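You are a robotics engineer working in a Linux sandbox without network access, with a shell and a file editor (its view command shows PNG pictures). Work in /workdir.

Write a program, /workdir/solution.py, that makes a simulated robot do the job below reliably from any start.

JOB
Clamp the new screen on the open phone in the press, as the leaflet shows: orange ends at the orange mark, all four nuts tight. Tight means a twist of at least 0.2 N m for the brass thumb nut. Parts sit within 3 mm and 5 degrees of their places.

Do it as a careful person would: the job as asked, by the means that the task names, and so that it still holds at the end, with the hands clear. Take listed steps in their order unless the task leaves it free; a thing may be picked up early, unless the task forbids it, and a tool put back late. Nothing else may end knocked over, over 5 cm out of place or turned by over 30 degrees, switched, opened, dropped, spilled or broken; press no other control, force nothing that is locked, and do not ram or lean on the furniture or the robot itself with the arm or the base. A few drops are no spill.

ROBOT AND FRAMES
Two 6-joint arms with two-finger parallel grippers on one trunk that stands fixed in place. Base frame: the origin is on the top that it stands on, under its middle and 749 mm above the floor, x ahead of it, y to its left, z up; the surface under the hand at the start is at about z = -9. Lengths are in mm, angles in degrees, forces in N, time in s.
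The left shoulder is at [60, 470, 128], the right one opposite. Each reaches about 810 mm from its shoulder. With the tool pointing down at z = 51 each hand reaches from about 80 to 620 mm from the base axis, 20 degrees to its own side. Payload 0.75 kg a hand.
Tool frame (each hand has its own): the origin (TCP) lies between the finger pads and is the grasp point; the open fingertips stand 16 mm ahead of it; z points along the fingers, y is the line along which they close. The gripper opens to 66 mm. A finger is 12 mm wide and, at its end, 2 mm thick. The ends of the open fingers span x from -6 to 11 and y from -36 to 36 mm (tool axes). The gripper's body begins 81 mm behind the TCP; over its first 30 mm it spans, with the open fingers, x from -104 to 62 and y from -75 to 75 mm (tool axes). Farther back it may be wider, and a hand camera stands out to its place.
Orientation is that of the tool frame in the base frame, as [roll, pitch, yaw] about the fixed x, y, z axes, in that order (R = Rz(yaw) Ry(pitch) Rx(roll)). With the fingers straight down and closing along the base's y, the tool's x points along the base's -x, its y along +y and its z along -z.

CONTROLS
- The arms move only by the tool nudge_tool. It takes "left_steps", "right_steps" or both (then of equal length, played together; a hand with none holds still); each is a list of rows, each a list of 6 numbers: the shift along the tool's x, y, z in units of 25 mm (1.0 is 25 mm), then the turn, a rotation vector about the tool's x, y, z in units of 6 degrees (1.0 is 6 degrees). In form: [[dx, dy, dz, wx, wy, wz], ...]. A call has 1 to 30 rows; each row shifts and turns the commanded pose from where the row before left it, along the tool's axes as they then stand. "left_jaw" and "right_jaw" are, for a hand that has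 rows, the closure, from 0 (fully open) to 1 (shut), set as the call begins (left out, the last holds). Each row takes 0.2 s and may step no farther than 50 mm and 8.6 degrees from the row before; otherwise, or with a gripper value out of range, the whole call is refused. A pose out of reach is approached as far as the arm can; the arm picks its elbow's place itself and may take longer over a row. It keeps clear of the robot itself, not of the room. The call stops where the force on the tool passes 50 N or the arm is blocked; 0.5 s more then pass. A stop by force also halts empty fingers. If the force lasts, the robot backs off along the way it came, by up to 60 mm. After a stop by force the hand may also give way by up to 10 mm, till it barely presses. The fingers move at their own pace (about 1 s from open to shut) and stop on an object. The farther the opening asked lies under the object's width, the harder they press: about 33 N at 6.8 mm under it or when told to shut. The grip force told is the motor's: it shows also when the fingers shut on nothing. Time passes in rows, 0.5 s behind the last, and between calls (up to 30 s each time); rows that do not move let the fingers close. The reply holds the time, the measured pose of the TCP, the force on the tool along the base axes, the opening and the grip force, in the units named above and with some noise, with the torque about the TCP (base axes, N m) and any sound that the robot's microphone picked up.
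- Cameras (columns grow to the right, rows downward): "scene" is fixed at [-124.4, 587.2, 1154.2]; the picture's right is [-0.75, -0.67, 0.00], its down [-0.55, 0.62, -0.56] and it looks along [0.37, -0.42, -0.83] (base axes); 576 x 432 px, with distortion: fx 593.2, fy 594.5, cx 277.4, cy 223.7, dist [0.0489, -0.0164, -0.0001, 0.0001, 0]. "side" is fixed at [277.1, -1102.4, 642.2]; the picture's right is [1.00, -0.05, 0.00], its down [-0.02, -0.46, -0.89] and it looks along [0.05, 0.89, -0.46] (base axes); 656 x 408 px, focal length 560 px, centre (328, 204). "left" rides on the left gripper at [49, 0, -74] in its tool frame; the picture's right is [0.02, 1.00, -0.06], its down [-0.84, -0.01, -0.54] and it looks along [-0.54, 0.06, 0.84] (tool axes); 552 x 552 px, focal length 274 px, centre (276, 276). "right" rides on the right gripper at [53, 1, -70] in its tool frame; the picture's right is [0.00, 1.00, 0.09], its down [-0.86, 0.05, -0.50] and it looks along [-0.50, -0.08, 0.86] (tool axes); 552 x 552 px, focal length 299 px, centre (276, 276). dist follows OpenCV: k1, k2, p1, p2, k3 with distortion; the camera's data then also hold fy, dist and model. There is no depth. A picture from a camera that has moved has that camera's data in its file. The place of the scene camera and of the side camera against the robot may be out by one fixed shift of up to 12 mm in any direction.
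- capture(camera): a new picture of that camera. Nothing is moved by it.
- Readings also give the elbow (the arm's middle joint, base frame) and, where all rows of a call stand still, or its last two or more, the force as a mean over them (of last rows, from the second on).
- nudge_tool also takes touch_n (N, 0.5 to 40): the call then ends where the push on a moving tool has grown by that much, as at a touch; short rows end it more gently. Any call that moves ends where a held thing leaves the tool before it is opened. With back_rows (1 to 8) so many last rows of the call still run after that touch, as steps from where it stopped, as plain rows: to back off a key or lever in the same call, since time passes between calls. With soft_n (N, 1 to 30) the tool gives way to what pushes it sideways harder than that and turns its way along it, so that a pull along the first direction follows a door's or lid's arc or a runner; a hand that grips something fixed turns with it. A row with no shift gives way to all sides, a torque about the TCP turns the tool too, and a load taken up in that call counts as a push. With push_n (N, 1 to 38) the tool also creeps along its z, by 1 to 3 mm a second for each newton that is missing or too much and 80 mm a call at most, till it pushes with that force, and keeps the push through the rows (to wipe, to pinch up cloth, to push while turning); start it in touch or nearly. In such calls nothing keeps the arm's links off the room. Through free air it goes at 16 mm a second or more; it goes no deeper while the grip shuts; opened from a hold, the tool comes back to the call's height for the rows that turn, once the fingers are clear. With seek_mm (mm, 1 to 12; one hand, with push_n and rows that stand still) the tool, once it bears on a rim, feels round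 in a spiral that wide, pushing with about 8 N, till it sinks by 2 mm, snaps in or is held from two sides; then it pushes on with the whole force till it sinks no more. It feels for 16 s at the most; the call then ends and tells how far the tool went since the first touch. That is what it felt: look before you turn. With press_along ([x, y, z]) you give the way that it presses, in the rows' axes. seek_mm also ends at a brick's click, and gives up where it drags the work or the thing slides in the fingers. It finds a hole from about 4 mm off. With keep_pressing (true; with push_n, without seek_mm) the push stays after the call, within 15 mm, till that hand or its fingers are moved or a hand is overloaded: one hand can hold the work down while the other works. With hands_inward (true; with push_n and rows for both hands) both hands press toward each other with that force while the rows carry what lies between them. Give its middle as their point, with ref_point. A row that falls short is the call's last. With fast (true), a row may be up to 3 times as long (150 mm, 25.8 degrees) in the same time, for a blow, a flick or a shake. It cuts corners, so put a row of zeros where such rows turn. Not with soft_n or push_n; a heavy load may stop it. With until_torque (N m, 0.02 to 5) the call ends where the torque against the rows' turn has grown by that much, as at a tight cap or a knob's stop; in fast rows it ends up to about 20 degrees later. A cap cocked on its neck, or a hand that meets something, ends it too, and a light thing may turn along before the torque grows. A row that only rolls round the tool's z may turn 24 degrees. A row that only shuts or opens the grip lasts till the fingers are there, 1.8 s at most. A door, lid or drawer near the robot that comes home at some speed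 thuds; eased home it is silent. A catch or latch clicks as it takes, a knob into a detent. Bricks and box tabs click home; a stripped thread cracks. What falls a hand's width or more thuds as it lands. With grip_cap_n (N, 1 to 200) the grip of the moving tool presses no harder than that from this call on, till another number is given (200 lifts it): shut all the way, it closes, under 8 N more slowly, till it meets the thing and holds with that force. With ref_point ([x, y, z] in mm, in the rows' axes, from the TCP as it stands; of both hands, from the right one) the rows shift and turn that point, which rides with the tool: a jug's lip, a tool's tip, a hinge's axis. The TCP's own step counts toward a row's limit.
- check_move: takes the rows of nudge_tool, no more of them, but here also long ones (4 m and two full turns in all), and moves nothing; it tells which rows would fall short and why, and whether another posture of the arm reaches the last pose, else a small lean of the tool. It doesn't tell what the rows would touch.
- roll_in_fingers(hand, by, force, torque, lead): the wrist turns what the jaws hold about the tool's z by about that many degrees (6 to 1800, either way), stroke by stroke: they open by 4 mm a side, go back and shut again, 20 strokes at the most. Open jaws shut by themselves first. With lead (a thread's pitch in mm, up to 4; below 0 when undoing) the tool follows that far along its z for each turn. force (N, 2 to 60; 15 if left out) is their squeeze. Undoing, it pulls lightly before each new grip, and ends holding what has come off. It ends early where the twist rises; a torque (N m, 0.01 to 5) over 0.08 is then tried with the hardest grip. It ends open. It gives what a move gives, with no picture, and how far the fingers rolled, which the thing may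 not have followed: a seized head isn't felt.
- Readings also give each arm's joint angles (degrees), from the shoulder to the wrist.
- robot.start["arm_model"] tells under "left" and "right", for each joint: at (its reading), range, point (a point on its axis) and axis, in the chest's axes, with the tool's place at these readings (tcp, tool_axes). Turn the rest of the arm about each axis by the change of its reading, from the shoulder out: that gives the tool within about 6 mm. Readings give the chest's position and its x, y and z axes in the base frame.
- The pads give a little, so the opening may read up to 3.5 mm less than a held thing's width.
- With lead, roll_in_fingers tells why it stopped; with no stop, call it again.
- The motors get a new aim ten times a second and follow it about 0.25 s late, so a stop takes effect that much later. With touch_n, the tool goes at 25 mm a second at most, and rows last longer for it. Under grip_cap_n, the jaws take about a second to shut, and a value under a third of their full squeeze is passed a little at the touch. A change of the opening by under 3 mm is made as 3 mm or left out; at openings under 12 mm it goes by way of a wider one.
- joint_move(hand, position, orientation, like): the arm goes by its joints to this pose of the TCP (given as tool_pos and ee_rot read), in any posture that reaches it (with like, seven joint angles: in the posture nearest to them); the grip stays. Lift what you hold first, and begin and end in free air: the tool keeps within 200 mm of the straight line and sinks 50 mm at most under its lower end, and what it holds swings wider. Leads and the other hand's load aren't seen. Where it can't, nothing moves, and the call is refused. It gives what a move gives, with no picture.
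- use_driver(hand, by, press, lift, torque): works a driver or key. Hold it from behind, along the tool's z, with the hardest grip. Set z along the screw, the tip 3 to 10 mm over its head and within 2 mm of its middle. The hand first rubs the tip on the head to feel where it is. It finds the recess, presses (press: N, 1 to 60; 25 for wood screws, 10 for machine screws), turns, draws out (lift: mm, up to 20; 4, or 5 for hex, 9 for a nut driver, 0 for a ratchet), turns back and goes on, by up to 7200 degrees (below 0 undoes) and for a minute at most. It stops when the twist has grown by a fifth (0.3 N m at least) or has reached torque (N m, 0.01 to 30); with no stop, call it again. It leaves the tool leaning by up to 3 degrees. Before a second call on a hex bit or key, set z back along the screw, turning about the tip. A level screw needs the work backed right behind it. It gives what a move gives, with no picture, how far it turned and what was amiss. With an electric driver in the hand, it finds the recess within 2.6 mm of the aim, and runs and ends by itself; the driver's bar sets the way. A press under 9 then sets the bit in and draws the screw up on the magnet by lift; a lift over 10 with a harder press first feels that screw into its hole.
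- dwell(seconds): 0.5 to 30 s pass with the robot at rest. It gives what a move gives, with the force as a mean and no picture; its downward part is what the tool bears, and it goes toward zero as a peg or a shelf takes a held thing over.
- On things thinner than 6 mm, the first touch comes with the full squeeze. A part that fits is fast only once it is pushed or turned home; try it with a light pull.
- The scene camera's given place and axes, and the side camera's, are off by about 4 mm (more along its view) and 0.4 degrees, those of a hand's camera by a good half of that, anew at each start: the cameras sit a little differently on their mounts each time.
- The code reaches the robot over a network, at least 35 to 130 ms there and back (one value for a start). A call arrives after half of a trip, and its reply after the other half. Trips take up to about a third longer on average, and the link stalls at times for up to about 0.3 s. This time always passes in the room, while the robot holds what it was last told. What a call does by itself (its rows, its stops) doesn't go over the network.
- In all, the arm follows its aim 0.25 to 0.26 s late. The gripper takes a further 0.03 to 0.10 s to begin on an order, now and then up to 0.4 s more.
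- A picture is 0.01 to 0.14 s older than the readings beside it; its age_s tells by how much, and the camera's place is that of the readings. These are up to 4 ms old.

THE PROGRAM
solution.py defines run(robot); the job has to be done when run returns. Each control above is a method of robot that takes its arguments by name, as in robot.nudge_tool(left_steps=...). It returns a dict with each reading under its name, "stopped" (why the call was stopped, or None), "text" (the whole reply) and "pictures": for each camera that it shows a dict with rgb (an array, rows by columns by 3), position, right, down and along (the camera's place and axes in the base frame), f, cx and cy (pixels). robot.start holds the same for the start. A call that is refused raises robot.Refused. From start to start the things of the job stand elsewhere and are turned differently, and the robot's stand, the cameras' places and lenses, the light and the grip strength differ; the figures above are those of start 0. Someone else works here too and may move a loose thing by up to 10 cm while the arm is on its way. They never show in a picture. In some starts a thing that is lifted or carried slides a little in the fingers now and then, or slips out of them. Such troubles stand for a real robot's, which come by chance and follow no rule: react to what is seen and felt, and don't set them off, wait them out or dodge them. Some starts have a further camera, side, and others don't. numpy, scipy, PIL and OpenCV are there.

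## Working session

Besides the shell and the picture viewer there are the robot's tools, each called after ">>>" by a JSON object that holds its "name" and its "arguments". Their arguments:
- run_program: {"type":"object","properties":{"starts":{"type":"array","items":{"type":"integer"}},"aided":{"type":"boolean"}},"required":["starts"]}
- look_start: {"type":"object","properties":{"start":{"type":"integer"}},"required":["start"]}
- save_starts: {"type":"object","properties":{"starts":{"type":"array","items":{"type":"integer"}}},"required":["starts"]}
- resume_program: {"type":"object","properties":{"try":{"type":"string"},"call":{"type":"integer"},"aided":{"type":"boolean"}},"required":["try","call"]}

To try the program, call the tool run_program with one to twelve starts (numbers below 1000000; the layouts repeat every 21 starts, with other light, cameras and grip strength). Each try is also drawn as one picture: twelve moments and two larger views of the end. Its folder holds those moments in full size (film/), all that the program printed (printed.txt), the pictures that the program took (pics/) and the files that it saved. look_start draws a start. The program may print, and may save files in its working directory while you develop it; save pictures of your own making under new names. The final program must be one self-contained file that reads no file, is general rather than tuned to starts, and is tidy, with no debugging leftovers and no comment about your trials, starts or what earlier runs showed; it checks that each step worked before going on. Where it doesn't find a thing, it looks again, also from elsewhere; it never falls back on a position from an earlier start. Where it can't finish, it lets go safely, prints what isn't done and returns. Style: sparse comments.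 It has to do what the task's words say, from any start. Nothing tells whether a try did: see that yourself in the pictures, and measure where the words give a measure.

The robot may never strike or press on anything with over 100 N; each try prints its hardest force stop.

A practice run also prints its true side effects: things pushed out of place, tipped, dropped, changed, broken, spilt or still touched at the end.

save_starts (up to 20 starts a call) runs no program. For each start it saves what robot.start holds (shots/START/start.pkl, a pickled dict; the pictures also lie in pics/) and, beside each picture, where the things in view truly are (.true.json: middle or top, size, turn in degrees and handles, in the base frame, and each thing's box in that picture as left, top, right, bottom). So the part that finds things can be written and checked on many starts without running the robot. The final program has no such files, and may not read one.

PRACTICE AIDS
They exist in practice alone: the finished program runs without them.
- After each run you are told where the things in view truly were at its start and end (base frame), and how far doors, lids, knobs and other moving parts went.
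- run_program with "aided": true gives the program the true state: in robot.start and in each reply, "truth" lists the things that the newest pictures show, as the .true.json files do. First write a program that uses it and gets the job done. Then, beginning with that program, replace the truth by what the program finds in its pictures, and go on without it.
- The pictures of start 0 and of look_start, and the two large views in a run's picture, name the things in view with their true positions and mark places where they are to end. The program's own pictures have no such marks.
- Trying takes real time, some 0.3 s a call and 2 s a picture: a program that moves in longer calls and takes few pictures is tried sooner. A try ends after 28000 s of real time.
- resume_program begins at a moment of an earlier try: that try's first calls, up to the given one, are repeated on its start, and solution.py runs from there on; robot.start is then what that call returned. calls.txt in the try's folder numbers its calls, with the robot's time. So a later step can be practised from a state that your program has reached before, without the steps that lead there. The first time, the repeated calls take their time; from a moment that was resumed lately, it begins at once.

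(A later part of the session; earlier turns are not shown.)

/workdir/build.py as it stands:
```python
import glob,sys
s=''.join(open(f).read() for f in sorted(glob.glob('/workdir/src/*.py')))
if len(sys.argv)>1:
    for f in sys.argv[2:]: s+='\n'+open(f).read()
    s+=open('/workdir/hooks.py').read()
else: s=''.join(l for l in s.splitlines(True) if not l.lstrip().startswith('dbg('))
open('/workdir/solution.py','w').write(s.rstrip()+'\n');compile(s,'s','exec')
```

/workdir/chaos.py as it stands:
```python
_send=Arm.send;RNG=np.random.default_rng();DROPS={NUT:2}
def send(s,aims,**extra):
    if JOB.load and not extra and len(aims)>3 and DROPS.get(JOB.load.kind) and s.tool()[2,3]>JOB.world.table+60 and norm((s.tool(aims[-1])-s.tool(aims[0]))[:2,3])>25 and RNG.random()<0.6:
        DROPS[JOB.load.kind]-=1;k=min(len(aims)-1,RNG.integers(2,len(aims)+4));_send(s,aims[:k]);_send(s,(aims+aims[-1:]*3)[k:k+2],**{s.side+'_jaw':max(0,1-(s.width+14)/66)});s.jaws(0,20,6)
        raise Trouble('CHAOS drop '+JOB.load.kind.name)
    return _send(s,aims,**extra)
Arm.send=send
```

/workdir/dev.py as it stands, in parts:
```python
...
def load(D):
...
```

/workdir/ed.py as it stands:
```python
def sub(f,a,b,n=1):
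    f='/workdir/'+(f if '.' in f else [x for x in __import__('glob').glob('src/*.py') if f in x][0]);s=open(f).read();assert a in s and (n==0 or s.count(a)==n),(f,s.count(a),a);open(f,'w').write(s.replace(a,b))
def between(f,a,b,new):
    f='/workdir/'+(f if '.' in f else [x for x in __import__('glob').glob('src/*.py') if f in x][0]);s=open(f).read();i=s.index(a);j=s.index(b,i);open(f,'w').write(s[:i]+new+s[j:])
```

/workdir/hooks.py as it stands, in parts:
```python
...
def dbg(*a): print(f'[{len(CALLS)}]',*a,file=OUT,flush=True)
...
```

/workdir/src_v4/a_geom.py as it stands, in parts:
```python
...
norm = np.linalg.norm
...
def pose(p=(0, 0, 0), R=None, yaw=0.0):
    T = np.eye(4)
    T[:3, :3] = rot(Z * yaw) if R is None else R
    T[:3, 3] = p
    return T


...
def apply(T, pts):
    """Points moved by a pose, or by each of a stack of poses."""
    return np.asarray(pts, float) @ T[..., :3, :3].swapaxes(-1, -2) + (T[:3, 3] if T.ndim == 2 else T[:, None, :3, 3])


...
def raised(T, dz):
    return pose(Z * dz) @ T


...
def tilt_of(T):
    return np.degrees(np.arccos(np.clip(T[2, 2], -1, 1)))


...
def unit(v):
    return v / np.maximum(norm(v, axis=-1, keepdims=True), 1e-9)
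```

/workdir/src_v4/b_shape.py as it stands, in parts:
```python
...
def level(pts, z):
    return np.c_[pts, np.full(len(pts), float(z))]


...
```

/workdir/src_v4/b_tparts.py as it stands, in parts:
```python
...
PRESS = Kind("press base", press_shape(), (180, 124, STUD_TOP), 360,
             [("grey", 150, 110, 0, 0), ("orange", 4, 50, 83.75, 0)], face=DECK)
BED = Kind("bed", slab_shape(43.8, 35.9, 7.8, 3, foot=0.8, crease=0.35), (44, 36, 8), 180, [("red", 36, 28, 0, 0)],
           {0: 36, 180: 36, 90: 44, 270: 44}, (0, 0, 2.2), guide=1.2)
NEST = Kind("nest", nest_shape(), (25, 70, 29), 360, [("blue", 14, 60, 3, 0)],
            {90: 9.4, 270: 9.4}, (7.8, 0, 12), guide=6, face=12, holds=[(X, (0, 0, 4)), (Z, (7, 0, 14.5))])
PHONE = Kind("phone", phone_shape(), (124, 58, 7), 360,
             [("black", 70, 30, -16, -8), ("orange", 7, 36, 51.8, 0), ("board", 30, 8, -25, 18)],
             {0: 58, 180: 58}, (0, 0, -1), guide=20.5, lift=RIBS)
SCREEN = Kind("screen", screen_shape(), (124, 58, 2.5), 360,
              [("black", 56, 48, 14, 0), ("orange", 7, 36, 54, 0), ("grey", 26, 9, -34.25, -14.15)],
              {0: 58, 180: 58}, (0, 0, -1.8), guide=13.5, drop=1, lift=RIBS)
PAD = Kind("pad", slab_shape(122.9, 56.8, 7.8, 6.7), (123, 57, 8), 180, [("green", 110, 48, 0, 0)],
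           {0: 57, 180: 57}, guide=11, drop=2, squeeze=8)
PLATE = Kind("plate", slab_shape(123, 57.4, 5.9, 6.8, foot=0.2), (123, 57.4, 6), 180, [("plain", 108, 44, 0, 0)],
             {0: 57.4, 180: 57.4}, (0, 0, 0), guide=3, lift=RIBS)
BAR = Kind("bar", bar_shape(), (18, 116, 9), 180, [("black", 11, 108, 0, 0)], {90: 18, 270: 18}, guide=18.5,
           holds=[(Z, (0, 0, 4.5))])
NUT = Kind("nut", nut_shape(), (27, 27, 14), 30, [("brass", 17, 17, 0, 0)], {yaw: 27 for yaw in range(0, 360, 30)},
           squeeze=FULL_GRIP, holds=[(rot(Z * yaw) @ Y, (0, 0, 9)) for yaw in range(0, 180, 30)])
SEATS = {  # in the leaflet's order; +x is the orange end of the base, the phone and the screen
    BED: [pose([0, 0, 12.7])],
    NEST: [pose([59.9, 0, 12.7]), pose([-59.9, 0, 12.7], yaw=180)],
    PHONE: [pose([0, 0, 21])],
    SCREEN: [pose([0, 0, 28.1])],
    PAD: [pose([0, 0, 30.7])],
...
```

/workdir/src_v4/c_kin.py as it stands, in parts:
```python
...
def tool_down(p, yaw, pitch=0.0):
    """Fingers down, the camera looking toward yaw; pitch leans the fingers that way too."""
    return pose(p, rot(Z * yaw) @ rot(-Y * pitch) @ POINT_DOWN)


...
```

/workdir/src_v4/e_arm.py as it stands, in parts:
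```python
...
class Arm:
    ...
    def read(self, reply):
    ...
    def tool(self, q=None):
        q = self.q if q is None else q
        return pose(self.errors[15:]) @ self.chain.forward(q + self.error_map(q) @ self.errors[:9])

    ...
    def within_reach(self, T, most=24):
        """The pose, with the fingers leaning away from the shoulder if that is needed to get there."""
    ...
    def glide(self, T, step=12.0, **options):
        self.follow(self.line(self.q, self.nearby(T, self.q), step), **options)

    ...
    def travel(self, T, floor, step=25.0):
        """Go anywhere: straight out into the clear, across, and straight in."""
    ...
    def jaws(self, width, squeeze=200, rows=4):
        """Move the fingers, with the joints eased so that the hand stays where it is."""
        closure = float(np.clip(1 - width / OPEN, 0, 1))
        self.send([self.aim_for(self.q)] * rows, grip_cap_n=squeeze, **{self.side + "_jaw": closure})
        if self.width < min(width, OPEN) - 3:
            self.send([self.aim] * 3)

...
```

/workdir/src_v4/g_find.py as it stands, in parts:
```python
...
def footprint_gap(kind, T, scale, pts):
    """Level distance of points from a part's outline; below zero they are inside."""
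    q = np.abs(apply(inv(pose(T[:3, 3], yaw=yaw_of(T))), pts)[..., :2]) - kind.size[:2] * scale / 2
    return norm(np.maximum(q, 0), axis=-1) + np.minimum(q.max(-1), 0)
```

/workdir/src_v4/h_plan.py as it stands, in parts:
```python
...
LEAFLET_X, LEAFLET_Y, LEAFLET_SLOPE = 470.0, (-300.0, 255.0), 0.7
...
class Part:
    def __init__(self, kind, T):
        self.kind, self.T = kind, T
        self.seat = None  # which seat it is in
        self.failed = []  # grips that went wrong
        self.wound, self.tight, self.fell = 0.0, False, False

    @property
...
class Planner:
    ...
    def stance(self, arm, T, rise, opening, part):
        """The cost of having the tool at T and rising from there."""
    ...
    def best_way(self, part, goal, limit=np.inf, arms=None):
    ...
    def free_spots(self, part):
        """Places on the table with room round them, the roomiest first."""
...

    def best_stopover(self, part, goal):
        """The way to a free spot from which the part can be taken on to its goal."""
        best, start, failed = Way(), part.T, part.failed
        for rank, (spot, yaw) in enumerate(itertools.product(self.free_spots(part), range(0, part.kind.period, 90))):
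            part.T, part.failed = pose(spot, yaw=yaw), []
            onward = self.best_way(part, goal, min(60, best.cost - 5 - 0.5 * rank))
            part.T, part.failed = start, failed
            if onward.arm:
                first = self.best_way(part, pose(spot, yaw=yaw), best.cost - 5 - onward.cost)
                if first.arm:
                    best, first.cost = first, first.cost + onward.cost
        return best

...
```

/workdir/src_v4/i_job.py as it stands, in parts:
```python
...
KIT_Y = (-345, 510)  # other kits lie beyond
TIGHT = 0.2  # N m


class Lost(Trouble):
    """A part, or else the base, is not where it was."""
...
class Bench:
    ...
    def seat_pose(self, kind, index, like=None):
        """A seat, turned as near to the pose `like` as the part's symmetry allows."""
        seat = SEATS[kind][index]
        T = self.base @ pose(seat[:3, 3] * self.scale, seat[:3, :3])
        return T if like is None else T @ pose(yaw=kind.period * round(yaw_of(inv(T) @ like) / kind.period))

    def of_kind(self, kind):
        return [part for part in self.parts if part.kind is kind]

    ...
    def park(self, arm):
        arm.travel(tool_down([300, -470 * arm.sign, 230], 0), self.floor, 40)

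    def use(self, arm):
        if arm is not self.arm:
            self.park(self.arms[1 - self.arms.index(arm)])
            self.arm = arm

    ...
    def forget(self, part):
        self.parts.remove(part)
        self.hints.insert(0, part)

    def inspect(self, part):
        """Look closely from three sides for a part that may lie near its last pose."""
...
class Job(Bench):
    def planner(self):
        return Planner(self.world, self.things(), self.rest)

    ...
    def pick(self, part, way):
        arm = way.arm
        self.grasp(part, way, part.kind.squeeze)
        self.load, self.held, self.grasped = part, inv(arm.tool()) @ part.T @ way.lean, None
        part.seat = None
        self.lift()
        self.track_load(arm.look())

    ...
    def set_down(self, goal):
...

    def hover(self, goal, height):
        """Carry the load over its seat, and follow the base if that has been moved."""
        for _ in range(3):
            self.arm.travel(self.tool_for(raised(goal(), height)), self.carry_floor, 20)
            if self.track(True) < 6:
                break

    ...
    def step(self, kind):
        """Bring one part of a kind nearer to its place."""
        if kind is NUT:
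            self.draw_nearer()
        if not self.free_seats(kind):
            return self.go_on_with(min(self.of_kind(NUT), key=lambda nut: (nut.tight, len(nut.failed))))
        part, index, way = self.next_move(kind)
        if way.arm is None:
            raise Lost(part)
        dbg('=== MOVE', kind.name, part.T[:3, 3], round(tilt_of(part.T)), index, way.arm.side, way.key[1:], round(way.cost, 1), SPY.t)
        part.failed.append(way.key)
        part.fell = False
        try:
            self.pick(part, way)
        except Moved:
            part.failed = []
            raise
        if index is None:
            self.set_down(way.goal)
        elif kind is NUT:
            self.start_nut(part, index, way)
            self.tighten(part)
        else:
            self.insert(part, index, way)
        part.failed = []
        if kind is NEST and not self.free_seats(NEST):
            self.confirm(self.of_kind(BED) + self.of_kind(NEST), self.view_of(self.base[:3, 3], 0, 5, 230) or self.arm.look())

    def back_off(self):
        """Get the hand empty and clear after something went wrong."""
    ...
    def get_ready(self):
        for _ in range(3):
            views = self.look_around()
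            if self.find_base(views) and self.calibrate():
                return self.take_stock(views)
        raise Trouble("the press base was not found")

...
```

```bash
cd /workdir && python3 - <<'E'
from ed import *
sub('h_plan','''    def best_stopover(self, part, goal):''','''    def best_slide(self, part):
        """An arm, its pose on the part's top, and a shift over the table that leaves the part more room."""
        grid = np.array(list(itertools.product(np.linspace(-0.5, 0.5, 7), repeat=2))) * part.kind.size[:2] * self.scale
        shifts = unit(level(np.random.normal(size=(100, 2)), 0)) * np.random.uniform(20, 55, (100, 1))
        pts = apply(part.T, level(grid, 0)) + np.multiply.outer([0.3, 0.6, 1], shifts)[:, :, None]
        gaps = [footprint_gap(thing.kind, thing.T, self.scale, pts) for thing in self.things if thing is not part]
        gaps += [norm(pts[..., :2] - p[:2], axis=-1) - 80 for p in self.keep_off] + [LEAFLET_X + 50 - pts[..., 0]]
        shift = shifts[np.argmax(np.min(gaps, (0, 3)).clip(None, 15).sum(0) - 0.1 * norm(shifts, axis=1))]
        top = apply(part.T, Z * part.kind.size[2] * self.scale) + 15 * Z
        choices = itertools.product(self.world.arms, [tool_down(top, yaw) for yaw in range(0, 360, 30)])
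        return *min(choices, key=lambda choice: self.stance(*choice, 30, 0, part)), shift

    def best_stopover(self, part, goal):''')
sub('h_plan','''        self.failed = []  # grips that went wrong
''','''        self.failed = []  # grips that went wrong
        self.missed = 0  # grips in a row that did not lift it
''')
sub('i_job','''    def hover(self, goal, height):''','''    def slide_free(self, part):
        """Draw a flat part away from what hems it in, with the fingertips on its top."""
        arm, start, shift = self.planner().best_slide(part)
        part.missed, part.failed = 0, []
        self.use(arm)
        arm.jaws(min(part.kind.size[:2]) / 2, rows=1)
        arm.travel(raised(start, 12), self.floor)
        arm.glide(raised(start, -PUSH), 3, exact=False)
        dbg('=== SLIDE', part.kind.name, arm.side, shift, (arm.tool() - start)[:3, 3], arm.reply[arm.side + '_wrist_force'])
        arm.glide(pose(shift) @ raised(start, -PUSH), 3, exact=False, rest=3)
        dbg('slid', (arm.tool() - start)[:3, 3], arm.reply[arm.side + '_wrist_force'])
        part.T = pose((arm.tool() - start)[:3, 3] * [1, 1, 0]) @ part.T
        arm.glide(arm.within_reach(raised(arm.tool(), 15)), 5)
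        raise Lost(part)

    def hover(self, goal, height):''')
sub('i_job','TIGHT = 0.2  # N m','TIGHT = 0.2  # N m\nPUSH = 4')
sub('i_job','''        part.failed.append(way.key)
        part.fell = False
''','''        if part.missed > 1 and kind not in (NEST, NUT) and tilt_of(part.T) < 20 and part.T[2, 3] < self.world.table + 8:
            return self.slide_free(part)
        part.failed.append(way.key)
        part.fell, part.missed = False, part.missed + 1
''')
sub('i_job','''            part.failed = []
            raise
''','''            part.failed, part.missed = [], 0
            raise
        part.missed = 0
''')
E
cat > x7.py <<'E'
def work(s):
    global PUSH
    s.get_ready()
    for kind in (SCREEN,PLATE,PAD,BAR):
        try:
            part=s.of_kind(kind)[0]
            if kind.lift:
                p=s.planner();way=min((p.best_way(part,pose(sp,yaw=y),40) for sp in p.free_spots(part)[:5] for y in (0,90,180,270)),key=lambda w:w.cost)
                s.pick(part,way);s.set_down(way.goal)
            for PUSH in (2,4,8):
                s.forget(part);s.hints.remove(part);s.inspect(part)
                with contextlib.suppress(Lost): s.slide_free(part)
            s.forget(part);s.inspect(part)
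        except Exception as e:
            dbg('ERR',repr(e));s.back_off()
Job.work=work
E
python3 build.py dev x7.py
```

```text
(no output)
```

>>> {"name": "run_program", "arguments": {"starts": [315,318,7,9], "aided": true}}

```text
start 315: the program ran to its end; ended at 451 s after 212 calls; force stops 0; side effects: none; picture: runs/036_start315/film.png
truly, at the start (base frame, mm): press base middle [345.0, -33.0, 23.0], turned -67.0 degrees; blue end nest middle [196.0, 8.0, 5.0], turned 150.0 degrees; blue end nest middle [338.0, 141.0, 5.0], turned -86.0 degrees; red bed block middle [477.0, 190.0, -5.0], turned -119.0 degrees; open phone body middle [267.0, -284.0, 5.0], turned -102.0 degrees; new screen middle [364.0, -268.0, 3.0], turned 102.0 degrees; green rubber pad middle [494.0, -65.0, -5.0], turned -88.0 degrees; pressure plate middle [447.0, -253.0, 5.0], turned -63.0 degrees; black cross bar middle [190.0, -86.0, -5.0], turned -125.0 degrees; black cross bar middle [441.0, 337.0, -5.0], turned 180.0 degrees; brass thumb nut middle [209.0, 168.0, -2.0], turned 140.0 degrees; brass thumb nut middle [116.0, 207.0, -2.0], turned 150.0 degrees; brass thumb nut middle [251.0, 194.0, -2.0], turned -6.0 degrees; brass thumb nut middle [406.0, 194.0, -2.0], turned -175.0 degrees; frame glue carton middle [578.0, 358.0, 27.0], turned -123.0 degrees; ribbed rest middle [360.0, -269.0, -4.0], turned -79.0 degrees
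truly, at the end (base frame, mm): press base middle [345.0, -33.0, 23.0], turned -67.0 degrees; blue end nest middle [196.0, 8.0, 5.0], turned 150.0 degrees; blue end nest middle [338.0, 141.0, 5.0], turned -86.0 degrees; red bed block middle [477.0, 190.0, -5.0], turned -119.0 degrees; open phone body middle [267.0, -284.0, 5.0], turned -102.0 degrees; new screen middle [364.0, -268.0, 3.0], turned 102.0 degrees; green rubber pad middle [476.0, -52.0, -5.0], turned -90.0 degrees; pressure plate middle [447.0, -253.0, 5.0], turned -63.0 degrees; black cross bar middle [175.0, -116.0, -5.0], turned -125.0 degrees; black cross bar middle [441.0, 337.0, -5.0], turned 180.0 degrees; brass thumb nut middle [209.0, 168.0, -2.0], turned 140.0 degrees; brass thumb nut middle [116.0, 207.0, -2.0], turned 150.0 degrees; brass thumb nut middle [251.0, 194.0, -2.0], turned -6.0 degrees; brass thumb nut middle [406.0, 194.0, -2.0], turned -175.0 degrees; silver shield can middle [275.0, -501.0, 4.0], turned -78.0 degrees; brown link board middle [333.0, -530.0, 3.0], turned -78.0 degrees

start 318: the program ran to its end; ended at 491 s after 251 calls; force stops 1, the hardest at 53 N; side effects: none; picture: runs/036_start318/film.png
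truly, at the start (base frame, mm): press base middle [343.0, 36.0, 26.0], turned -88.0 degrees; blue end nest middle [653.0, 293.0, 10.0], turned -77.0 degrees; blue end nest middle [356.0, 302.0, 10.0], turned -7.0 degrees; red bed block middle [444.0, 340.0, -1.0], turned 157.0 degrees; open phone body middle [272.0, -231.0, 10.0], turned 100.0 degrees; new screen middle [359.0, -204.0, 8.0], turned -92.0 degrees; green rubber pad middle [483.0, 20.0, -1.0], turned -91.0 degrees; pressure plate middle [441.0, -184.0, 10.0], turned 88.0 degrees; black cross bar middle [218.0, -27.0, 0.0], turned -8.0 degrees; black cross bar middle [234.0, 399.0, 0.0], turned 6.0 degrees; brass thumb nut middle [251.0, 200.0, 2.0], turned -85.0 degrees; brass thumb nut middle [199.0, 210.0, 2.0], turned -67.0 degrees; brass thumb nut middle [293.0, 267.0, 2.0], turned 82.0 degrees; brass thumb nut middle [452.0, 278.0, 2.0], turned -136.0 degrees; ribbed rest middle [357.0, -207.0, 1.0], turned -76.0 degrees; leaflet middle [639.0, 24.0, 132.0], turned -90.0 degrees
truly, at the end (base frame, mm): press base middle [343.0, 36.0, 26.0], turned -88.0 degrees; blue end nest middle [653.0, 293.0, 10.0], turned -77.0 degrees; blue end nest middle [356.0, 302.0, 10.0], turned -7.0 degrees; red bed block middle [444.0, 340.0, -1.0], turned 157.0 degrees; open phone body middle [272.0, -231.0, 10.0], turned 100.0 degrees; new screen middle [170.0, 95.0, -3.0], turned 0.0 degrees; green rubber pad middle [483.0, 20.0, -1.0], turned -91.0 degrees; pressure plate middle [441.0, -184.0, 10.0], turned 88.0 degrees; black cross bar middle [218.0, -27.0, 0.0], turned -8.0 degrees; black cross bar middle [251.0, 376.0, 0.0], turned 7.0 degrees; brass thumb nut middle [251.0, 200.0, 2.0], turned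 -85.0 degrees; brass thumb nut middle [199.0, 210.0, 2.0], turned -67.0 degrees; brass thumb nut middle [293.0, 267.0, 2.0], turned 82.0 degrees; brass thumb nut middle [452.0, 278.0, 2.0], turned -136.0 degrees; green main board middle [336.0, -487.0, 8.0], turned -83.0 degrees; brown link board middle [265.0, -448.0, 7.0], turned -83.0 degrees

start 7: the program ran to its end; ended at 521 s after 260 calls; force stops 0; side effects: none; picture: runs/036_start7/film.png
truly, at the start (base frame, mm): press base middle [272.0, 36.0, 27.0], turned -152.0 degrees; blue end nest middle [47.0, 150.0, 10.0], turned -14.0 degrees; blue end nest middle [529.0, 275.0, 10.0], turned -82.0 degrees; red bed block middle [397.0, 98.0, -1.0], turned 150.0 degrees; open phone body middle [264.0, -217.0, 10.0], turned -107.0 degrees; new screen middle [350.0, -229.0, 8.0], turned -99.0 degrees; green rubber pad middle [468.0, -40.0, -1.0], turned -93.0 degrees; pressure plate middle [443.0, -237.0, 10.0], turned -70.0 degrees; black cross bar middle [381.0, -65.0, 0.0], turned -166.0 degrees; black cross bar middle [450.0, 188.0, 0.0], turned 7.0 degrees; brass thumb nut middle [331.0, 258.0, 2.0], turned -41.0 degrees; brass thumb nut middle [158.0, 362.0, 2.0], turned -143.0 degrees; brass thumb nut middle [393.0, 202.0, 2.0], turned 126.0 degrees; brass thumb nut middle [223.0, 263.0, 2.0], turned -176.0 degrees; ribbed rest middle [352.0, -227.0, 1.0], turned -96.0 degrees; frame glue carton middle [651.0, 336.0, 41.0], turned -64.0 degrees
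truly, at the end (base frame, mm): press base middle [272.0, 36.0, 27.0], turned -152.0 degrees; blue end nest middle [47.0, 150.0, 10.0], turned -14.0 degrees; blue end nest middle [529.0, 275.0, 10.0], turned -82.0 degrees; red bed block middle [397.0, 98.0, -1.0], turned 150.0 degrees; open phone body middle [264.0, -217.0, 10.0], turned -107.0 degrees; new screen middle [145.0, 161.0, -3.0], turned 93.0 degrees; green rubber pad middle [468.0, -40.0, -1.0], turned -93.0 degrees; pressure plate middle [443.0, -237.0, 10.0], turned -70.0 degrees; black cross bar middle [381.0, -65.0, 0.0], turned -166.0 degrees; black cross bar middle [482.0, 181.0, 0.0], turned 7.0 degrees; brass thumb nut middle [331.0, 258.0, 2.0], turned -41.0 degrees; brass thumb nut middle [158.0, 362.0, 2.0], turned -143.0 degrees; brass thumb nut middle [393.0, 202.0, 2.0], turned 126.0 degrees; brass thumb nut middle [223.0, 263.0, 2.0], turned -176.0 degrees; brown link board middle [303.0, -428.0, 7.0], turned -114.0 degrees; green main board middle [350.0, -498.0, 8.0], turned -114.0 degrees

start 9: the program ran to its end; ended at 365 s after 174 calls; force stops 1, the hardest at 63 N; side effects: none; picture: runs/036_start9/film.png
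truly, at the start (base frame, mm): press base middle [320.0, 12.0, 32.0], turned -88.0 degrees; blue end nest middle [153.0, -98.0, 14.0], turned -117.0 degrees; blue end nest middle [408.0, 400.0, 14.0], turned 167.0 degrees; red bed block middle [160.0, 12.0, 4.0], turned 68.0 degrees; open phone body middle [184.0, -256.0, 14.0], turned -102.0 degrees; new screen middle [278.0, -249.0, 12.0], turned 89.0 degrees; green rubber pad middle [447.0, 27.0, 4.0], turned -88.0 degrees; pressure plate middle [355.0, -254.0, 14.0], turned -94.0 degrees; black cross bar middle [223.0, 202.0, 4.0], turned -24.0 degrees; black cross bar middle [217.0, 401.0, 4.0], turned -82.0 degrees; brass thumb nut middle [111.0, 118.0, 7.0], turned 128.0 degrees; brass thumb nut middle [338.0, 247.0, 7.0], turned -108.0 degrees; brass thumb nut middle [403.0, 145.0, 7.0], turned 163.0 degrees; brass thumb nut middle [300.0, 282.0, 7.0], turned 134.0 degrees; ribbed rest middle [272.0, -248.0, 5.0], turned -97.0 degrees; leaflet middle [603.0, 33.0, 142.0], turned -88.0 degrees
truly, at the end (base frame, mm): press base middle [320.0, 12.0, 32.0], turned -88.0 degrees; blue end nest middle [153.0, -98.0, 14.0], turned -117.0 degrees; blue end nest middle [408.0, 400.0, 14.0], turned 167.0 degrees; red bed block middle [160.0, 12.0, 4.0], turned 68.0 degrees; open phone body middle [184.0, -256.0, 14.0], turned -102.0 degrees; new screen middle [278.0, -249.0, 12.0], turned 89.0 degrees; green rubber pad middle [441.0, 32.0, 4.0], turned -89.0 degrees; pressure plate middle [355.0, -254.0, 14.0], turned -94.0 degrees; black cross bar middle [223.0, 202.0, 4.0], turned -24.0 degrees; black cross bar middle [218.0, 401.0, 4.0], turned -82.0 degrees; brass thumb nut middle [111.0, 118.0, 7.0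], turned 128.0 degrees; brass thumb nut middle [338.0, 247.0, 7.0], turned -108.0 degrees; brass thumb nut middle [403.0, 145.0, 7.0], turned 163.0 degrees; brass thumb nut middle [300.0, 282.0, 7.0], turned 134.0 degrees; brown link board middle [283.0, -444.0, 11.0], turned -101.0 degrees; green main board middle [337.0, -498.0, 13.0], turned -101.0 degrees
```

```bash
cd /workdir && for d in runs/036*; do echo $d; grep -E "HUNT|SLIDE|slid |ERR|Trace" $d/out.txt | sed -E 's/.*HUNT ([a-z]+).*TRUE/\1/; s/^\[[0-9]+\] //; s/=== SLIDE [a-z]+//; s/\.[0-9]*//g; s/ +/ /g; s/\[ /[/g; s/ \]/]/g' | tr '\n' ' ' | sed -E 's/(left|right)/\n\1/g'; echo; done
```

```text
runs/036_start315
ERR ValueError('None is not in list') ERR ValueError('None is not in list') pad [([494, -65, -5], -88, 0)]  
right [-18 9 0] [0 -0 2] [3, 3, 10] slid [-14 7 2] [9, 8, 1] pad [([490, -63, -5], -88, 0)]  
right [-14 48 0] [0 -1 2] [2, 1, 13] slid [-12 15 2] [12, 6, 28] pad [([478, -56, -5], -89, 0)]  
right [2 20 0] [-0 -1 2] [1, -0, 14] slid [1 8 1] [6, 3, 28] pad [([476, -52, -5], -90, 0)] bar [([190, -86, -5], -125, 0)]  
right [-17 -11 0] [0 0 1] [-0, -2, 12] slid [-15 -9 1] [3, 5, 1] bar [([181, -92, -5], -125, 0)]  
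right [-8 -18 0] [-0 0 3] [-1, -4, 16] slid [-6 -13 3] [1, 5, 4] bar [([176, -104, -5], -125, 0)]  
right [-2 -19 0] [0 1 2] [-0, -5, 21] slid [-1 -12 2] [0, 5, 7] bar [([175, -116, -5], -125, 0)] 
runs/036_start318
screen [([161, 101, -3], 0, 0)]  
left [5 19 0] [0 -1 2] [0, 0, 9] slid [4 16 2] [1, -5, 3] screen [([165, 118, -3], 0, 0)]  
left [-15 -13 0] [-0 -1 2] [-2, 4, 15] slid [-10 -16 2] [1, 5, 10] screen [([155, 101, -3], 1, 0)]  
left [19 3 0] [0 -2 2] [-1, 1, 22] slid [15 -4 2] [-3, 0, 16] screen [([170, 95, -3], 0, 0)] ERR ValueError('None is not in list') pad [([483, 20, -1], -91, 0)] ERR Trouble('the 
right arm does not reach that far') bar [([234, 399, 0], 6, 0)]  
left [18 -9 0] [-0 0 2] [-9, 4, 35] slid [20 -10 2] [-10, 6, 23] bar [([255, 389, 0], 7, 0)]  
left [-13 -15 0] [0 -0 2] [-10, 3, 40] slid [-3 -13 3] [4, 6, 22] bar [([251, 376, 0], 7, 0)] ERR Trouble('the 
left arm stopped (stopped in row 9 (
left hand): the force on the tool passed its limit at 53 N (the readings are from after the stop); the commanded pose is now the measured one)') 
runs/036_start7
screen [([172, 159, -3], 91, 0)]  
left [-19 8 0] [0 -1 1] [0, 0, 10] slid [-17 7 2] [1, -4, 3] screen [([156, 166, -3], 92, 0)]  
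left [-16 -12 0] [0 -2 1] [0, 1, 17] slid [-11 -15 2] [1, 3, 12] screen [([145, 151, -3], 92, 0)]  
left [-1 20 0] [0 -2 1] [-0, 2, 25] slid [0 10 1] [-0, -4, 12] screen [([145, 161, -3], 93, 0)] ERR ValueError('None is not in list') pad [([468, -40, -1], -93, 0)] ERR Trouble('the 
right arm does not reach that far') bar [([450, 188, 0], 7, 0)]  
left [20 -2 0] [0 -0 2] [-0, 0, 8] slid [19 -5 2] [-6, 2, 3] bar [([465, 184, 0], 7, 0)]  
left [12 -15 0] [1 -1 2] [0, -0, 11] slid [15 -15 2] [-7, 4, 6] bar [([479, 170, 0], 7, 0)]  
left [1 20 0] [1 -1 2] [-3, 2, 12] slid [1 12 2] [6, -4, 3] bar [([482, 181, 0], 7, 0)] 
runs/036_start9
ERR ValueError('None is not in list') ERR ValueError('None is not in list') pad [([447, 27, 4], -88, 0)]  
left [-13 15 0] [-0 0 2] [-3, 3, 7] slid [-11 12 2] [8, -9, 0] pad [([447, 27, 4], -88, 0)]  
left [1 -20 0] [-0 -0 1] [-5, 7, 9] slid [3 -9 1] [14, -13, 31] pad [([445, 28, 4], -88, 0)]  
left [-11 16 0] [0 -0 1] [-2, 3, 11] slid [-9 11 1] [7, -10, 1] pad [([441, 32, 4], -89, 0)] bar [([217, 401, 4], -82, 0)]  
left [20 1 0] [0 -1 1] [-8, 2, 27] ERR Trouble('the 
left arm stopped (stopped in row 7 (
left hand): the force on the tool passed its limit at 63 N (the readings are from after the stop); the commanded pose is now the measured one)') 
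```

```bash
cd /workdir && python3 - <<'E'
from ed import *
sub('i_job','\nPUSH = 4','')
between('i_job','    def slide_free(self, part):','    def hover(self, goal, height):','''    def slide_free(self, part):
        """Draw a flat part away from what hems it in, with the fingertips on its top."""
        arm, start, shift = self.planner().best_slide(part)
        depth = 1.2 + 2 * (norm((start[:3, 3] - arm.chain.shoulder)[:2]) / 400) ** 2  # the arm is softer farther out
        part.missed, part.failed = 0, []
        self.use(arm)
        arm.jaws(min(part.kind.size[:2]) / 2, rows=1)
        arm.travel(arm.within_reach(raised(start, 12)), self.floor)
        for T in (start, pose(shift) @ start):
            arm.glide(arm.within_reach(raised(T, -depth)), 3, exact=False, rest=3)
            dbg('=== SLIDE', part.kind.name, arm.side, shift, (arm.tool() - start)[:3, 3], arm.reply[arm.side + '_wrist_force'])
        part.T = pose((arm.tool() - start)[:3, 3] * [1, 1, 0]) @ part.T
        arm.glide(arm.within_reach(raised(arm.tool(), 15)), 5)
        self.forget(part)

''')
sub('h_plan','self.scale) + 15 * Z\n','self.scale) + 17 * Z\n')
sub('h_plan','''        choices = itertools.product(self.world.arms, [tool_down(top, yaw) for yaw in range(0, 360, 30)])
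        return *min(choices, key=lambda choice: self.stance(*choice, 30, 0, part)), shift
''','''        choices = [(arm, tool_down(top, yaw), shift) for arm in self.world.arms for yaw in range(0, 360, 30)]
        return choices[np.argmin([self.stance(arm, arm.within_reach(T), 0, 0, part) for arm, T, _ in choices])]
''')
E
cat > x8.py <<'E'
def run(robot):
    start=pickle.load(open('/workdir/runs/036_start315/calls.pkl','rb'))[0];now=robot.start;robot.start=start
    s=Job(robot)
    for a in s.arms: a.read(now)
    s.get_ready();s.parts=[p for p in s.parts if p.kind not in (BED,NEST,PHONE)]
    for k in (BED,NEST,PHONE):
        for i in range(len(SEATS[k])):
            p=Part(k,s.seat_pose(k,i));p.seat=i;s.parts.append(p)
    s.rest=[np.array(p) for p in ((267,-284,2),(364,-268,2),(447,-253,2))]
    s.get_ready=lambda:None;u=s.undone;s.undone=lambda:[k for k in u() if k is SCREEN]
    s.work()
E
python3 build.py dev x8.py
```

```text
(no output)
```

>>> {"name": "resume_program", "arguments": {"try": "035_start315", "call": 247, "aided": true}}

```text
start 315: the program ran to its end; ended at 533 s after 90 calls; force stops 0; side effects: none; picture: runs/037_start315/film.png
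truly, at the start (base frame, mm): press base middle [345.0, -33.0, 23.0], turned -67.0 degrees; blue end nest middle [196.0, 8.0, 5.0], turned 150.0 degrees; blue end nest middle [338.0, 141.0, 5.0], turned -86.0 degrees; red bed block middle [477.0, 190.0, -5.0], turned -119.0 degrees; open phone body middle [267.0, -284.0, 5.0], turned -102.0 degrees; new screen middle [364.0, -268.0, 3.0], turned 102.0 degrees; green rubber pad middle [494.0, -65.0, -5.0], turned -88.0 degrees; pressure plate middle [447.0, -253.0, 5.0], turned -63.0 degrees; black cross bar middle [190.0, -86.0, -5.0], turned -125.0 degrees; black cross bar middle [441.0, 337.0, -5.0], turned 180.0 degrees; brass thumb nut middle [209.0, 168.0, -2.0], turned 140.0 degrees; brass thumb nut middle [116.0, 207.0, -2.0], turned 150.0 degrees; brass thumb nut middle [251.0, 194.0, -2.0], turned -6.0 degrees; brass thumb nut middle [406.0, 194.0, -2.0], turned -175.0 degrees; frame glue carton middle [578.0, 358.0, 27.0], turned -123.0 degrees; ribbed rest middle [360.0, -269.0, -4.0], turned -79.0 degrees
truly, at the end (base frame, mm): press base middle [345.0, -33.0, 23.0], turned -67.0 degrees; blue end nest middle [369.0, -88.0, 19.0], turned -67.0 degrees; blue end nest middle [322.0, 23.0, 19.0], turned 113.0 degrees; red bed block middle [345.0, -32.0, 9.0], turned 114.0 degrees; open phone body middle [345.0, -33.0, 16.0], turned -67.0 degrees; new screen middle [355.0, -156.0, -1.0], turned 23.0 degrees; green rubber pad middle [494.0, -65.0, -5.0], turned -88.0 degrees; pressure plate middle [447.0, -253.0, 5.0], turned -63.0 degrees; black cross bar middle [190.0, -86.0, -5.0], turned -125.0 degrees; black cross bar middle [441.0, 337.0, -5.0], turned 180.0 degrees; brass thumb nut middle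 [209.0, 168.0, -2.0], turned 140.0 degrees; brass thumb nut middle [116.0, 207.0, -2.0], turned 150.0 degrees; brass thumb nut middle [251.0, 194.0, -2.0], turned -6.0 degrees; brass thumb nut middle [406.0, 194.0, -2.0], turned -175.0 degrees; ribbed rest middle [360.0, -269.0, -4.0], turned -79.0 degrees; leaflet middle [643.0, -13.0, 132.0], turned -85.0 degrees
CRASH
```

```bash
cd /workdir && grep -E "HUNT|===|TROUBLE|Trace|CONFIRM|Error" runs/037*/out.txt | cut -c1-180 | head -60
```

```text
[90] HUNT screen [  0.78   0.81   0.76 662.  ] [ 348. -159.    0.] yaw 23 tilt 14 from [ 347. -159.    5.] TRUE [([355.0, -156.0, -1.0], 23.0, 14)]
[90] Traceback (most recent call last):
AttributeError: Can't get local object 'run.<locals>.<lambda>'
```

```bash
cd /workdir && sed -i 's/    s.get_ready=lambda:None;.*/    Job.get_ready=lambda s:None;u=Job.undone;Job.undone=lambda s:[k for k in u(s) if k is SCREEN]/' x8.py && python3 build.py dev x8.py
```

```text
(no output)
```

>>> {"name": "resume_program", "arguments": {"try": "035_start315", "call": 247, "aided": true}}

```text
start 315: the program ran to its end; ended at 852 s after 294 calls; force stops 0; side effects: the hand isn't clear of press base; picture: runs/038_start315/film.png
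truly, at the start (base frame, mm): press base middle [345.0, -33.0, 23.0], turned -67.0 degrees; blue end nest middle [196.0, 8.0, 5.0], turned 150.0 degrees; blue end nest middle [338.0, 141.0, 5.0], turned -86.0 degrees; red bed block middle [477.0, 190.0, -5.0], turned -119.0 degrees; open phone body middle [267.0, -284.0, 5.0], turned -102.0 degrees; new screen middle [364.0, -268.0, 3.0], turned 102.0 degrees; green rubber pad middle [494.0, -65.0, -5.0], turned -88.0 degrees; pressure plate middle [447.0, -253.0, 5.0], turned -63.0 degrees; black cross bar middle [190.0, -86.0, -5.0], turned -125.0 degrees; black cross bar middle [441.0, 337.0, -5.0], turned 180.0 degrees; brass thumb nut middle [209.0, 168.0, -2.0], turned 140.0 degrees; brass thumb nut middle [116.0, 207.0, -2.0], turned 150.0 degrees; brass thumb nut middle [251.0, 194.0, -2.0], turned -6.0 degrees; brass thumb nut middle [406.0, 194.0, -2.0], turned -175.0 degrees; frame glue carton middle [578.0, 358.0, 27.0], turned -123.0 degrees; ribbed rest middle [360.0, -269.0, -4.0], turned -79.0 degrees
truly, at the end (base frame, mm): press base middle [345.0, -33.0, 23.0], turned -67.0 degrees; blue end nest middle [369.0, -88.0, 19.0], turned -67.0 degrees; blue end nest middle [322.0, 23.0, 19.0], turned 113.0 degrees; open phone body middle [345.0, -33.0, 16.0], turned -67.0 degrees; new screen middle [355.0, -156.0, -1.0], turned 23.0 degrees; green rubber pad middle [494.0, -65.0, -5.0], turned -88.0 degrees; pressure plate middle [447.0, -253.0, 5.0], turned -63.0 degrees; black cross bar middle [190.0, -86.0, -5.0], turned -125.0 degrees; black cross bar middle [441.0, 337.0, -5.0], turned 180.0 degrees; brass thumb nut middle [209.0, 168.0, -2.0], turned 140.0 degrees; brass thumb nut middle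 [116.0, 207.0, -2.0], turned 150.0 degrees; brass thumb nut middle [251.0, 194.0, -2.0], turned -6.0 degrees; brass thumb nut middle [406.0, 194.0, -2.0], turned -175.0 degrees; ribbed rest middle [360.0, -269.0, -4.0], turned -79.0 degrees; silver shield can middle [275.0, -501.0, 4.0], turned -78.0 degrees; brown link board middle [333.0, -530.0, 3.0], turned -78.0 degrees
CRASH
```

```bash
cd /workdir && grep -E "HUNT|===|TROUBLE|Trace|CONFIRM|Error" runs/038*/out.txt | cut -c1-180 | head -60
```

```text
[294] Traceback (most recent call last):
```

```bash
cd /workdir && tail -4 runs/038*/out.txt | cut -c1-180;  grep -E "calib|misfit" runs/038*/out.txt | cut -c1-100 | head -24; echo; grep -E "calib|misfit" runs/037*/out.txt | cut -c1-100 | head -24
```

```text
    raise Trouble("the press base was not found")
<run_path>.Trouble: the press base was not found

[294] cpu 52 t 851.4
[50] calib left 0.55 0.19
[53] calib left 0.39 0.21
[56] calib left 0.47 0.13
[59] calib left 0.49 0.13
[62] calib left 0.42 0.17
[62] misfit [1.16 3.05 2.37] -8.495684752999374 1.0051878879215785
[65] calib left 0.27 0.08
[68] calib left 0.25 0.08
[71] calib left 0.54 0.18
[74] calib left 0.46 0.17
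[77] calib left 0.46 0.15
[77] misfit [7.84 6.4  1.06] -4.596221102390296 1.0025385771714863
[80] calib left 0.27 0.11
[83] calib left 0.41 0.11
[86] calib left 0.4 0.11
[89] calib left 0.48 0.16
[92] calib left 0.51 0.18
[92] misfit [0.13 0.25] -6.30240482514723 0.9842609794419038
[138] calib right 0.59 0.4
[141] calib right 0.53 0.34
[144] calib right 0.54 0.36
[147] calib right 0.46 0.13
[150] calib right 0.6 0.19
[150] misfit [ 5.41  0.49  4.88 12.81  0.87] -7.9836551573332715 1.0096993021531635

[50] calib left 0.54 0.2
[53] calib left 0.33 0.21
[56] calib left 0.47 0.12
[59] calib left 0.51 0.13
[62] calib left 0.44 0.15
[62] misfit [ 1.47  7.69  8.17 10.19] -3.427070656195933 0.9971609601002653
[68] calib right 0.59 0.38
[71] calib right 0.54 0.35
[74] calib right 0.53 0.35
[77] calib right 0.47 0.13
[80] calib right 0.61 0.19
[80] misfit [ 2.54  0.56  4.49 12.41  1.86] -6.23827890978517 1.004667787900829
```

```bash
cd /workdir && cat >> x8.py <<'E'
    s.park(s.arm)
_ex=examine
def examine(view,kind,T,scale,shift=6.0,turn=6,others=(),loose=1.0):
    if kind is PRESS and loose==4: others=[(k.shape,T@S) for k in (NEST,PHONE) for S in SEATS[k]]
    return _ex(view,kind,T,scale,shift,turn,others,loose)
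E
python3 build.py dev x8.py
```

```text
(no output)
```

>>> {"name": "resume_program", "arguments": {"try": "035_start315", "call": 247, "aided": true}}

```text
start 315: the simulator could not run this start; take another
```

```bash
cd /workdir && grep -E "HUNT|===|TROUBLE|Trace|CONFIRM|Error" runs/039*/out.txt | cut -c1-180 | head -50
```

```text
[90] HUNT screen [  0.76   0.8    0.76 667.  ] [ 350. -160.   -0.] yaw 23 tilt 14 from [ 349. -160.    4.] TRUE [([355.0, -156.0, -1.0], 23.0, 14)]
[90] === MOVE screen [ 349.92 -159.77   -1.25] 14 0 right (0, 0, 0, 0, (0, 0)) 12.7 534.4
[108] TROUBLE the right arm stopped (stopped in row 3 (right hand): the held thing left the tool; the commanded pose is now the measured one)
[123] HUNT screen [  0.76   0.8    0.75 685.  ] [ 350. -160.   -0.] yaw 23 tilt 14 from [ 351. -159.   19.] TRUE [([355.0, -156.0, -1.0], 23.0, 14)]
[123] === MOVE screen [ 350.32 -159.74   -1.29] 14 0 right (0, 0, 18, 0, (0, 18)) 30.2 586.9
[137] TROUBLE the right arm stopped (stopped in row 4 (right hand): the held thing left the tool; the commanded pose is now the measured one)
[152] HUNT screen [  0.66   0.76   0.58 686.  ] [ 353. -163.   -7.] yaw 19 tilt 0 from [ 349. -160.   21.] TRUE [([357.0, -159.0, -8.0], 19.0, 0)]
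[152] === MOVE screen [ 352.66 -162.76   -8.08] 0 0 right (180, 0, 36, 0, (0, -36)) 56.6 636.6
[157] === SLIDE screen right [16.82 14.67  0.  ] [ 0.25  0.64 -1.15] [0.0, 1.4, 6.4]
[158] === SLIDE screen right [16.82 14.67  0.  ] [17.91 13.96 -0.97] [-4.1, -4.7, 2.9]
[170] HUNT screen [  0.68   0.78   0.55 603.  ] [ 369. -154.   -6.] yaw 23 tilt 1 from [ 371. -149.   -8.] TRUE [([373.0, -150.0, -8.0], 23.0, 0)]
[170] === MOVE screen [ 369.08 -153.83   -7.21] 0 0 right (0, 0, 0, 0, (0, 0)) 58.6 680.7
[190] TROUBLE something is in the right arm's way
[194] === MOVE screen [ 368.63 -153.66   -7.25] 0 0 right (180, 0, 0, 0, (0, 0)) 66.6 716.0
[215] TROUBLE something is in the right arm's way
[219] === MOVE screen [ 369.68 -152.85   -6.05] 0 0 right (0, 0, 18, 0, (0, 18)) 71.8 744.9
[224] === SLIDE screen right [22.95 14.7   0.  ] [-0.15 -0.1  -2.64] [0.4, 0.4, 3.3]
[225] === SLIDE screen right [22.95 14.7   0.  ] [22.7  14.83 -2.89] [-4.7, -3.6, 1.3]
```

```bash
cd /workdir && python3 - <<'E'
from ed import *
between('i_job','    def slide_free(self, part):','    def hover(self, goal, height):','''    def slide_free(self, part):
        """Draw a flat part away from what hems it in, with the fingertips on its top."""
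        arm, start, shift = self.planner().best_slide(part)
        give = 0.7 + 1.8 * (norm((start[:3, 3] - arm.chain.shoulder)[:2]) / 400) ** 2  # the arm is softer farther out
        part.missed, part.failed = 0, []
        self.use(arm)
        arm.jaws(min(part.kind.size[:2]) / 2, rows=1)
        arm.travel(arm.within_reach(raised(start, 12)), self.floor)
        for depth in range(9):
            arm.glide(arm.within_reach(raised(start, -depth)), 3, exact=False, rest=2)
            if (arm.tool() - start)[2, 3] + depth > give:
                break
        dbg('=== SLIDE', part.kind.name, arm.side, shift, depth, (arm.tool() - start)[:3, 3], arm.reply[arm.side + '_wrist_force'])
        arm.glide(arm.within_reach(pose(shift - Z * depth) @ start), 3, exact=False, rest=3)
        dbg('=== slid', (arm.tool() - start)[:3, 3], arm.reply[arm.side + '_wrist_force'])
        part.T = pose((arm.tool() - start)[:3, 3] * [1, 1, 0]) @ part.T
        arm.glide(arm.within_reach(raised(arm.tool(), 15)), 5)
        self.forget(part)

''')
between('h_plan','        gaps = [footprint_gap(thing.kind, thing.T, self.scale, pts) for thing','        top = apply(part.T, Z * part.kind.size[2]','''        gaps = [footprint_gap(thing.kind, thing.T, self.scale, pts) for thing in self.things if thing is not part]
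        gaps += [0.3 * (norm(pts[..., :2] - p[:2], axis=-1) - 70) for p in self.keep_off] + [LEAFLET_X + 50 - pts[..., 0]]
        shift = shifts[np.argmax(np.min(gaps, 3).clip(None, 10).sum((0, 1)) - 0.1 * norm(shifts, axis=1))]
''')
E
python3 build.py dev x8.py
```

```text
(no output)
```

>>> {"name": "resume_program", "arguments": {"try": "035_start315", "call": 247, "aided": true}}

```text
start 315: the program ran to its end; ended at 787 s after 265 calls; force stops 0; side effects: none; picture: runs/040_start315/film.png
truly, at the start (base frame, mm): press base middle [345.0, -33.0, 23.0], turned -67.0 degrees; blue end nest middle [196.0, 8.0, 5.0], turned 150.0 degrees; blue end nest middle [338.0, 141.0, 5.0], turned -86.0 degrees; red bed block middle [477.0, 190.0, -5.0], turned -119.0 degrees; open phone body middle [267.0, -284.0, 5.0], turned -102.0 degrees; new screen middle [364.0, -268.0, 3.0], turned 102.0 degrees; green rubber pad middle [494.0, -65.0, -5.0], turned -88.0 degrees; pressure plate middle [447.0, -253.0, 5.0], turned -63.0 degrees; black cross bar middle [190.0, -86.0, -5.0], turned -125.0 degrees; black cross bar middle [441.0, 337.0, -5.0], turned 180.0 degrees; brass thumb nut middle [209.0, 168.0, -2.0], turned 140.0 degrees; brass thumb nut middle [116.0, 207.0, -2.0], turned 150.0 degrees; brass thumb nut middle [251.0, 194.0, -2.0], turned -6.0 degrees; brass thumb nut middle [406.0, 194.0, -2.0], turned -175.0 degrees; frame glue carton middle [578.0, 358.0, 27.0], turned -123.0 degrees; ribbed rest middle [360.0, -269.0, -4.0], turned -79.0 degrees
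truly, at the end (base frame, mm): press base middle [345.0, -31.0, 23.0], turned -67.0 degrees; blue end nest middle [368.0, -87.0, 19.0], turned -67.0 degrees; blue end nest middle [322.0, 24.0, 19.0], turned 113.0 degrees; red bed block middle [344.0, -31.0, 9.0], turned 113.0 degrees; open phone body middle [345.0, -32.0, 16.0], turned -67.0 degrees; new screen middle [345.0, -31.0, 21.0], turned -67.0 degrees; green rubber pad middle [494.0, -65.0, -5.0], turned -88.0 degrees; pressure plate middle [447.0, -253.0, 5.0], turned -63.0 degrees; black cross bar middle [190.0, -86.0, -5.0], turned -125.0 degrees; black cross bar middle [441.0, 337.0, -5.0], turned 180.0 degrees; brass thumb nut middle [209.0, 168.0, -2.0], turned 140.0 degrees; brass thumb nut middle [116.0, 207.0, -2.0], turned 150.0 degrees; brass thumb nut middle [251.0, 194.0, -2.0], turned -6.0 degrees; brass thumb nut middle [406.0, 194.0, -2.0], turned -175.0 degrees; silver shield can middle [275.0, -501.0, 4.0], turned -78.0 degrees; brown link board middle [333.0, -530.0, 3.0], turned -78.0 degrees
```

```bash
cd /workdir && grep -E "HUNT|===|TROUBLE|Trace|CONFIRM|Error|width|at grasp" $(ls -d runs/0*315 | tail -1)/out.txt | cut -c1-150 | head -50
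```

```text
[90] HUNT screen [  0.76   0.8    0.75 665.  ] [ 350. -160.   -2.] yaw 23 tilt 14 from [ 349. -160.    4.] TRUE [([355.0, -156.0, -1.0], 23.0, 14)]
[90] === MOVE screen [ 349.99 -159.74   -2.88] 14 0 right (0, 0, 0, 0, (0, 0)) 12.5 533.1
[110] at grasp [ 0.09  0.14 -1.69  0.03  0.08 -0.15] [-0.7, -1.5, 5.9]
[111] width 13.4 58.3 0.9
[111] TROUBLE the grip missed the screen
[114] === MOVE screen [ 350.05 -160.14   -1.09] 15 0 right (0, 0, 18, 0, (0, 18)) 26.1 567.8
[118] TROUBLE the screen is not where it was
[131] HUNT screen [  0.72   0.77   0.67 665.  ] [ 352. -161.   -8.] yaw 22 tilt 1 from [ 350. -160.   -1.] TRUE [([356.0, -157.0, -8.0], 22.0, 0)]
[131] === MOVE screen [ 351.62 -160.9    -9.6 ] 0 0 right (180, 0, 36, 0, (0, -36)) 52.2 591.1
[139] === SLIDE screen right [32.78  7.36  0.  ] 3 [0.96 0.87 0.57] [1.5, -0.2, 9.5]
[140] === slid [33.06  8.77  0.44] [-4.5, -4.0, 4.3]
[152] HUNT screen [  0.75   0.78   0.73 681.  ] [ 384. -152.   -9.] yaw 22 tilt 1 from [ 385. -152.  -10.] TRUE [([388.0, -148.0, -8.0], 23.0, 0)]
[152] === MOVE screen [ 383.91 -152.35   -9.82] 0 0 right (180, 0, 0, 0, (0, 0)) 33.6 638.9
[172] TROUBLE something is in the right arm's way
[176] === MOVE screen [ 384.59 -151.55   -7.69] 0 0 right (0, 0, 0, 0, (0, 0)) 49.2 670.6
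[202] at grasp [-2.03 -3.92 -5.1  -0.03 -0.32  0.29] [1.4, -4.0, 11.9]
[202] TROUBLE the fingers do not get round the screen
[205] === MOVE screen [ 383.15 -152.75   -8.05] 0 0 right (0, 0, 18, 0, (0, 18)) 48.5 702.4
[213] === SLIDE screen right [20.18 -2.18  0.  ] 4 [ 0.05  0.31 -0.82] [-0.7, -0.7, 7.7]
[214] === slid [19.38  0.58 -0.93] [-4.1, -3.4, 3.7]
[226] HUNT screen [  0.75   0.78   0.72 677.  ] [ 401. -152.   -9.] yaw 21 tilt 0 from [ 403. -152.   -8.] TRUE [([406.0, -148.0, -8.0], 21.0, 0)]
[226] === MOVE screen [ 401.2  -152.03   -9.94] 0 0 right (180, 0, 0, 0, (0, 0)) 8.9 734.7
[238] at grasp [ 0.19  0.03 -0.27  0.16 -0.08  0.07] [0.2, 0.8, 2.1]
[239] width 57.0 58.4 18.2
[263] CONFIRM screen 0.6 [-0.41  0.08 -0.46 -0.    0.26  0.02] TRUE [0.  0.  0.9] yaw 0 tilt 0 base [345.0, -31.0] -67.0
```

```bash
cd /workdir && sed 's/DROPS={NUT:2}/DROPS={[BED,NEST,PHONE,SCREEN,PAD,PLATE,BAR][i]:1 for i in RNG.choice(7,4,replace=False)}/' chaos.py > chaos3.py && cat >> chaos3.py <<'E'
_u=Job.undone;Job.undone=lambda s:[k for k in _u(s) if k is not NUT]
E
python3 build.py dev chaos3.py
```

```text
(no output)
```

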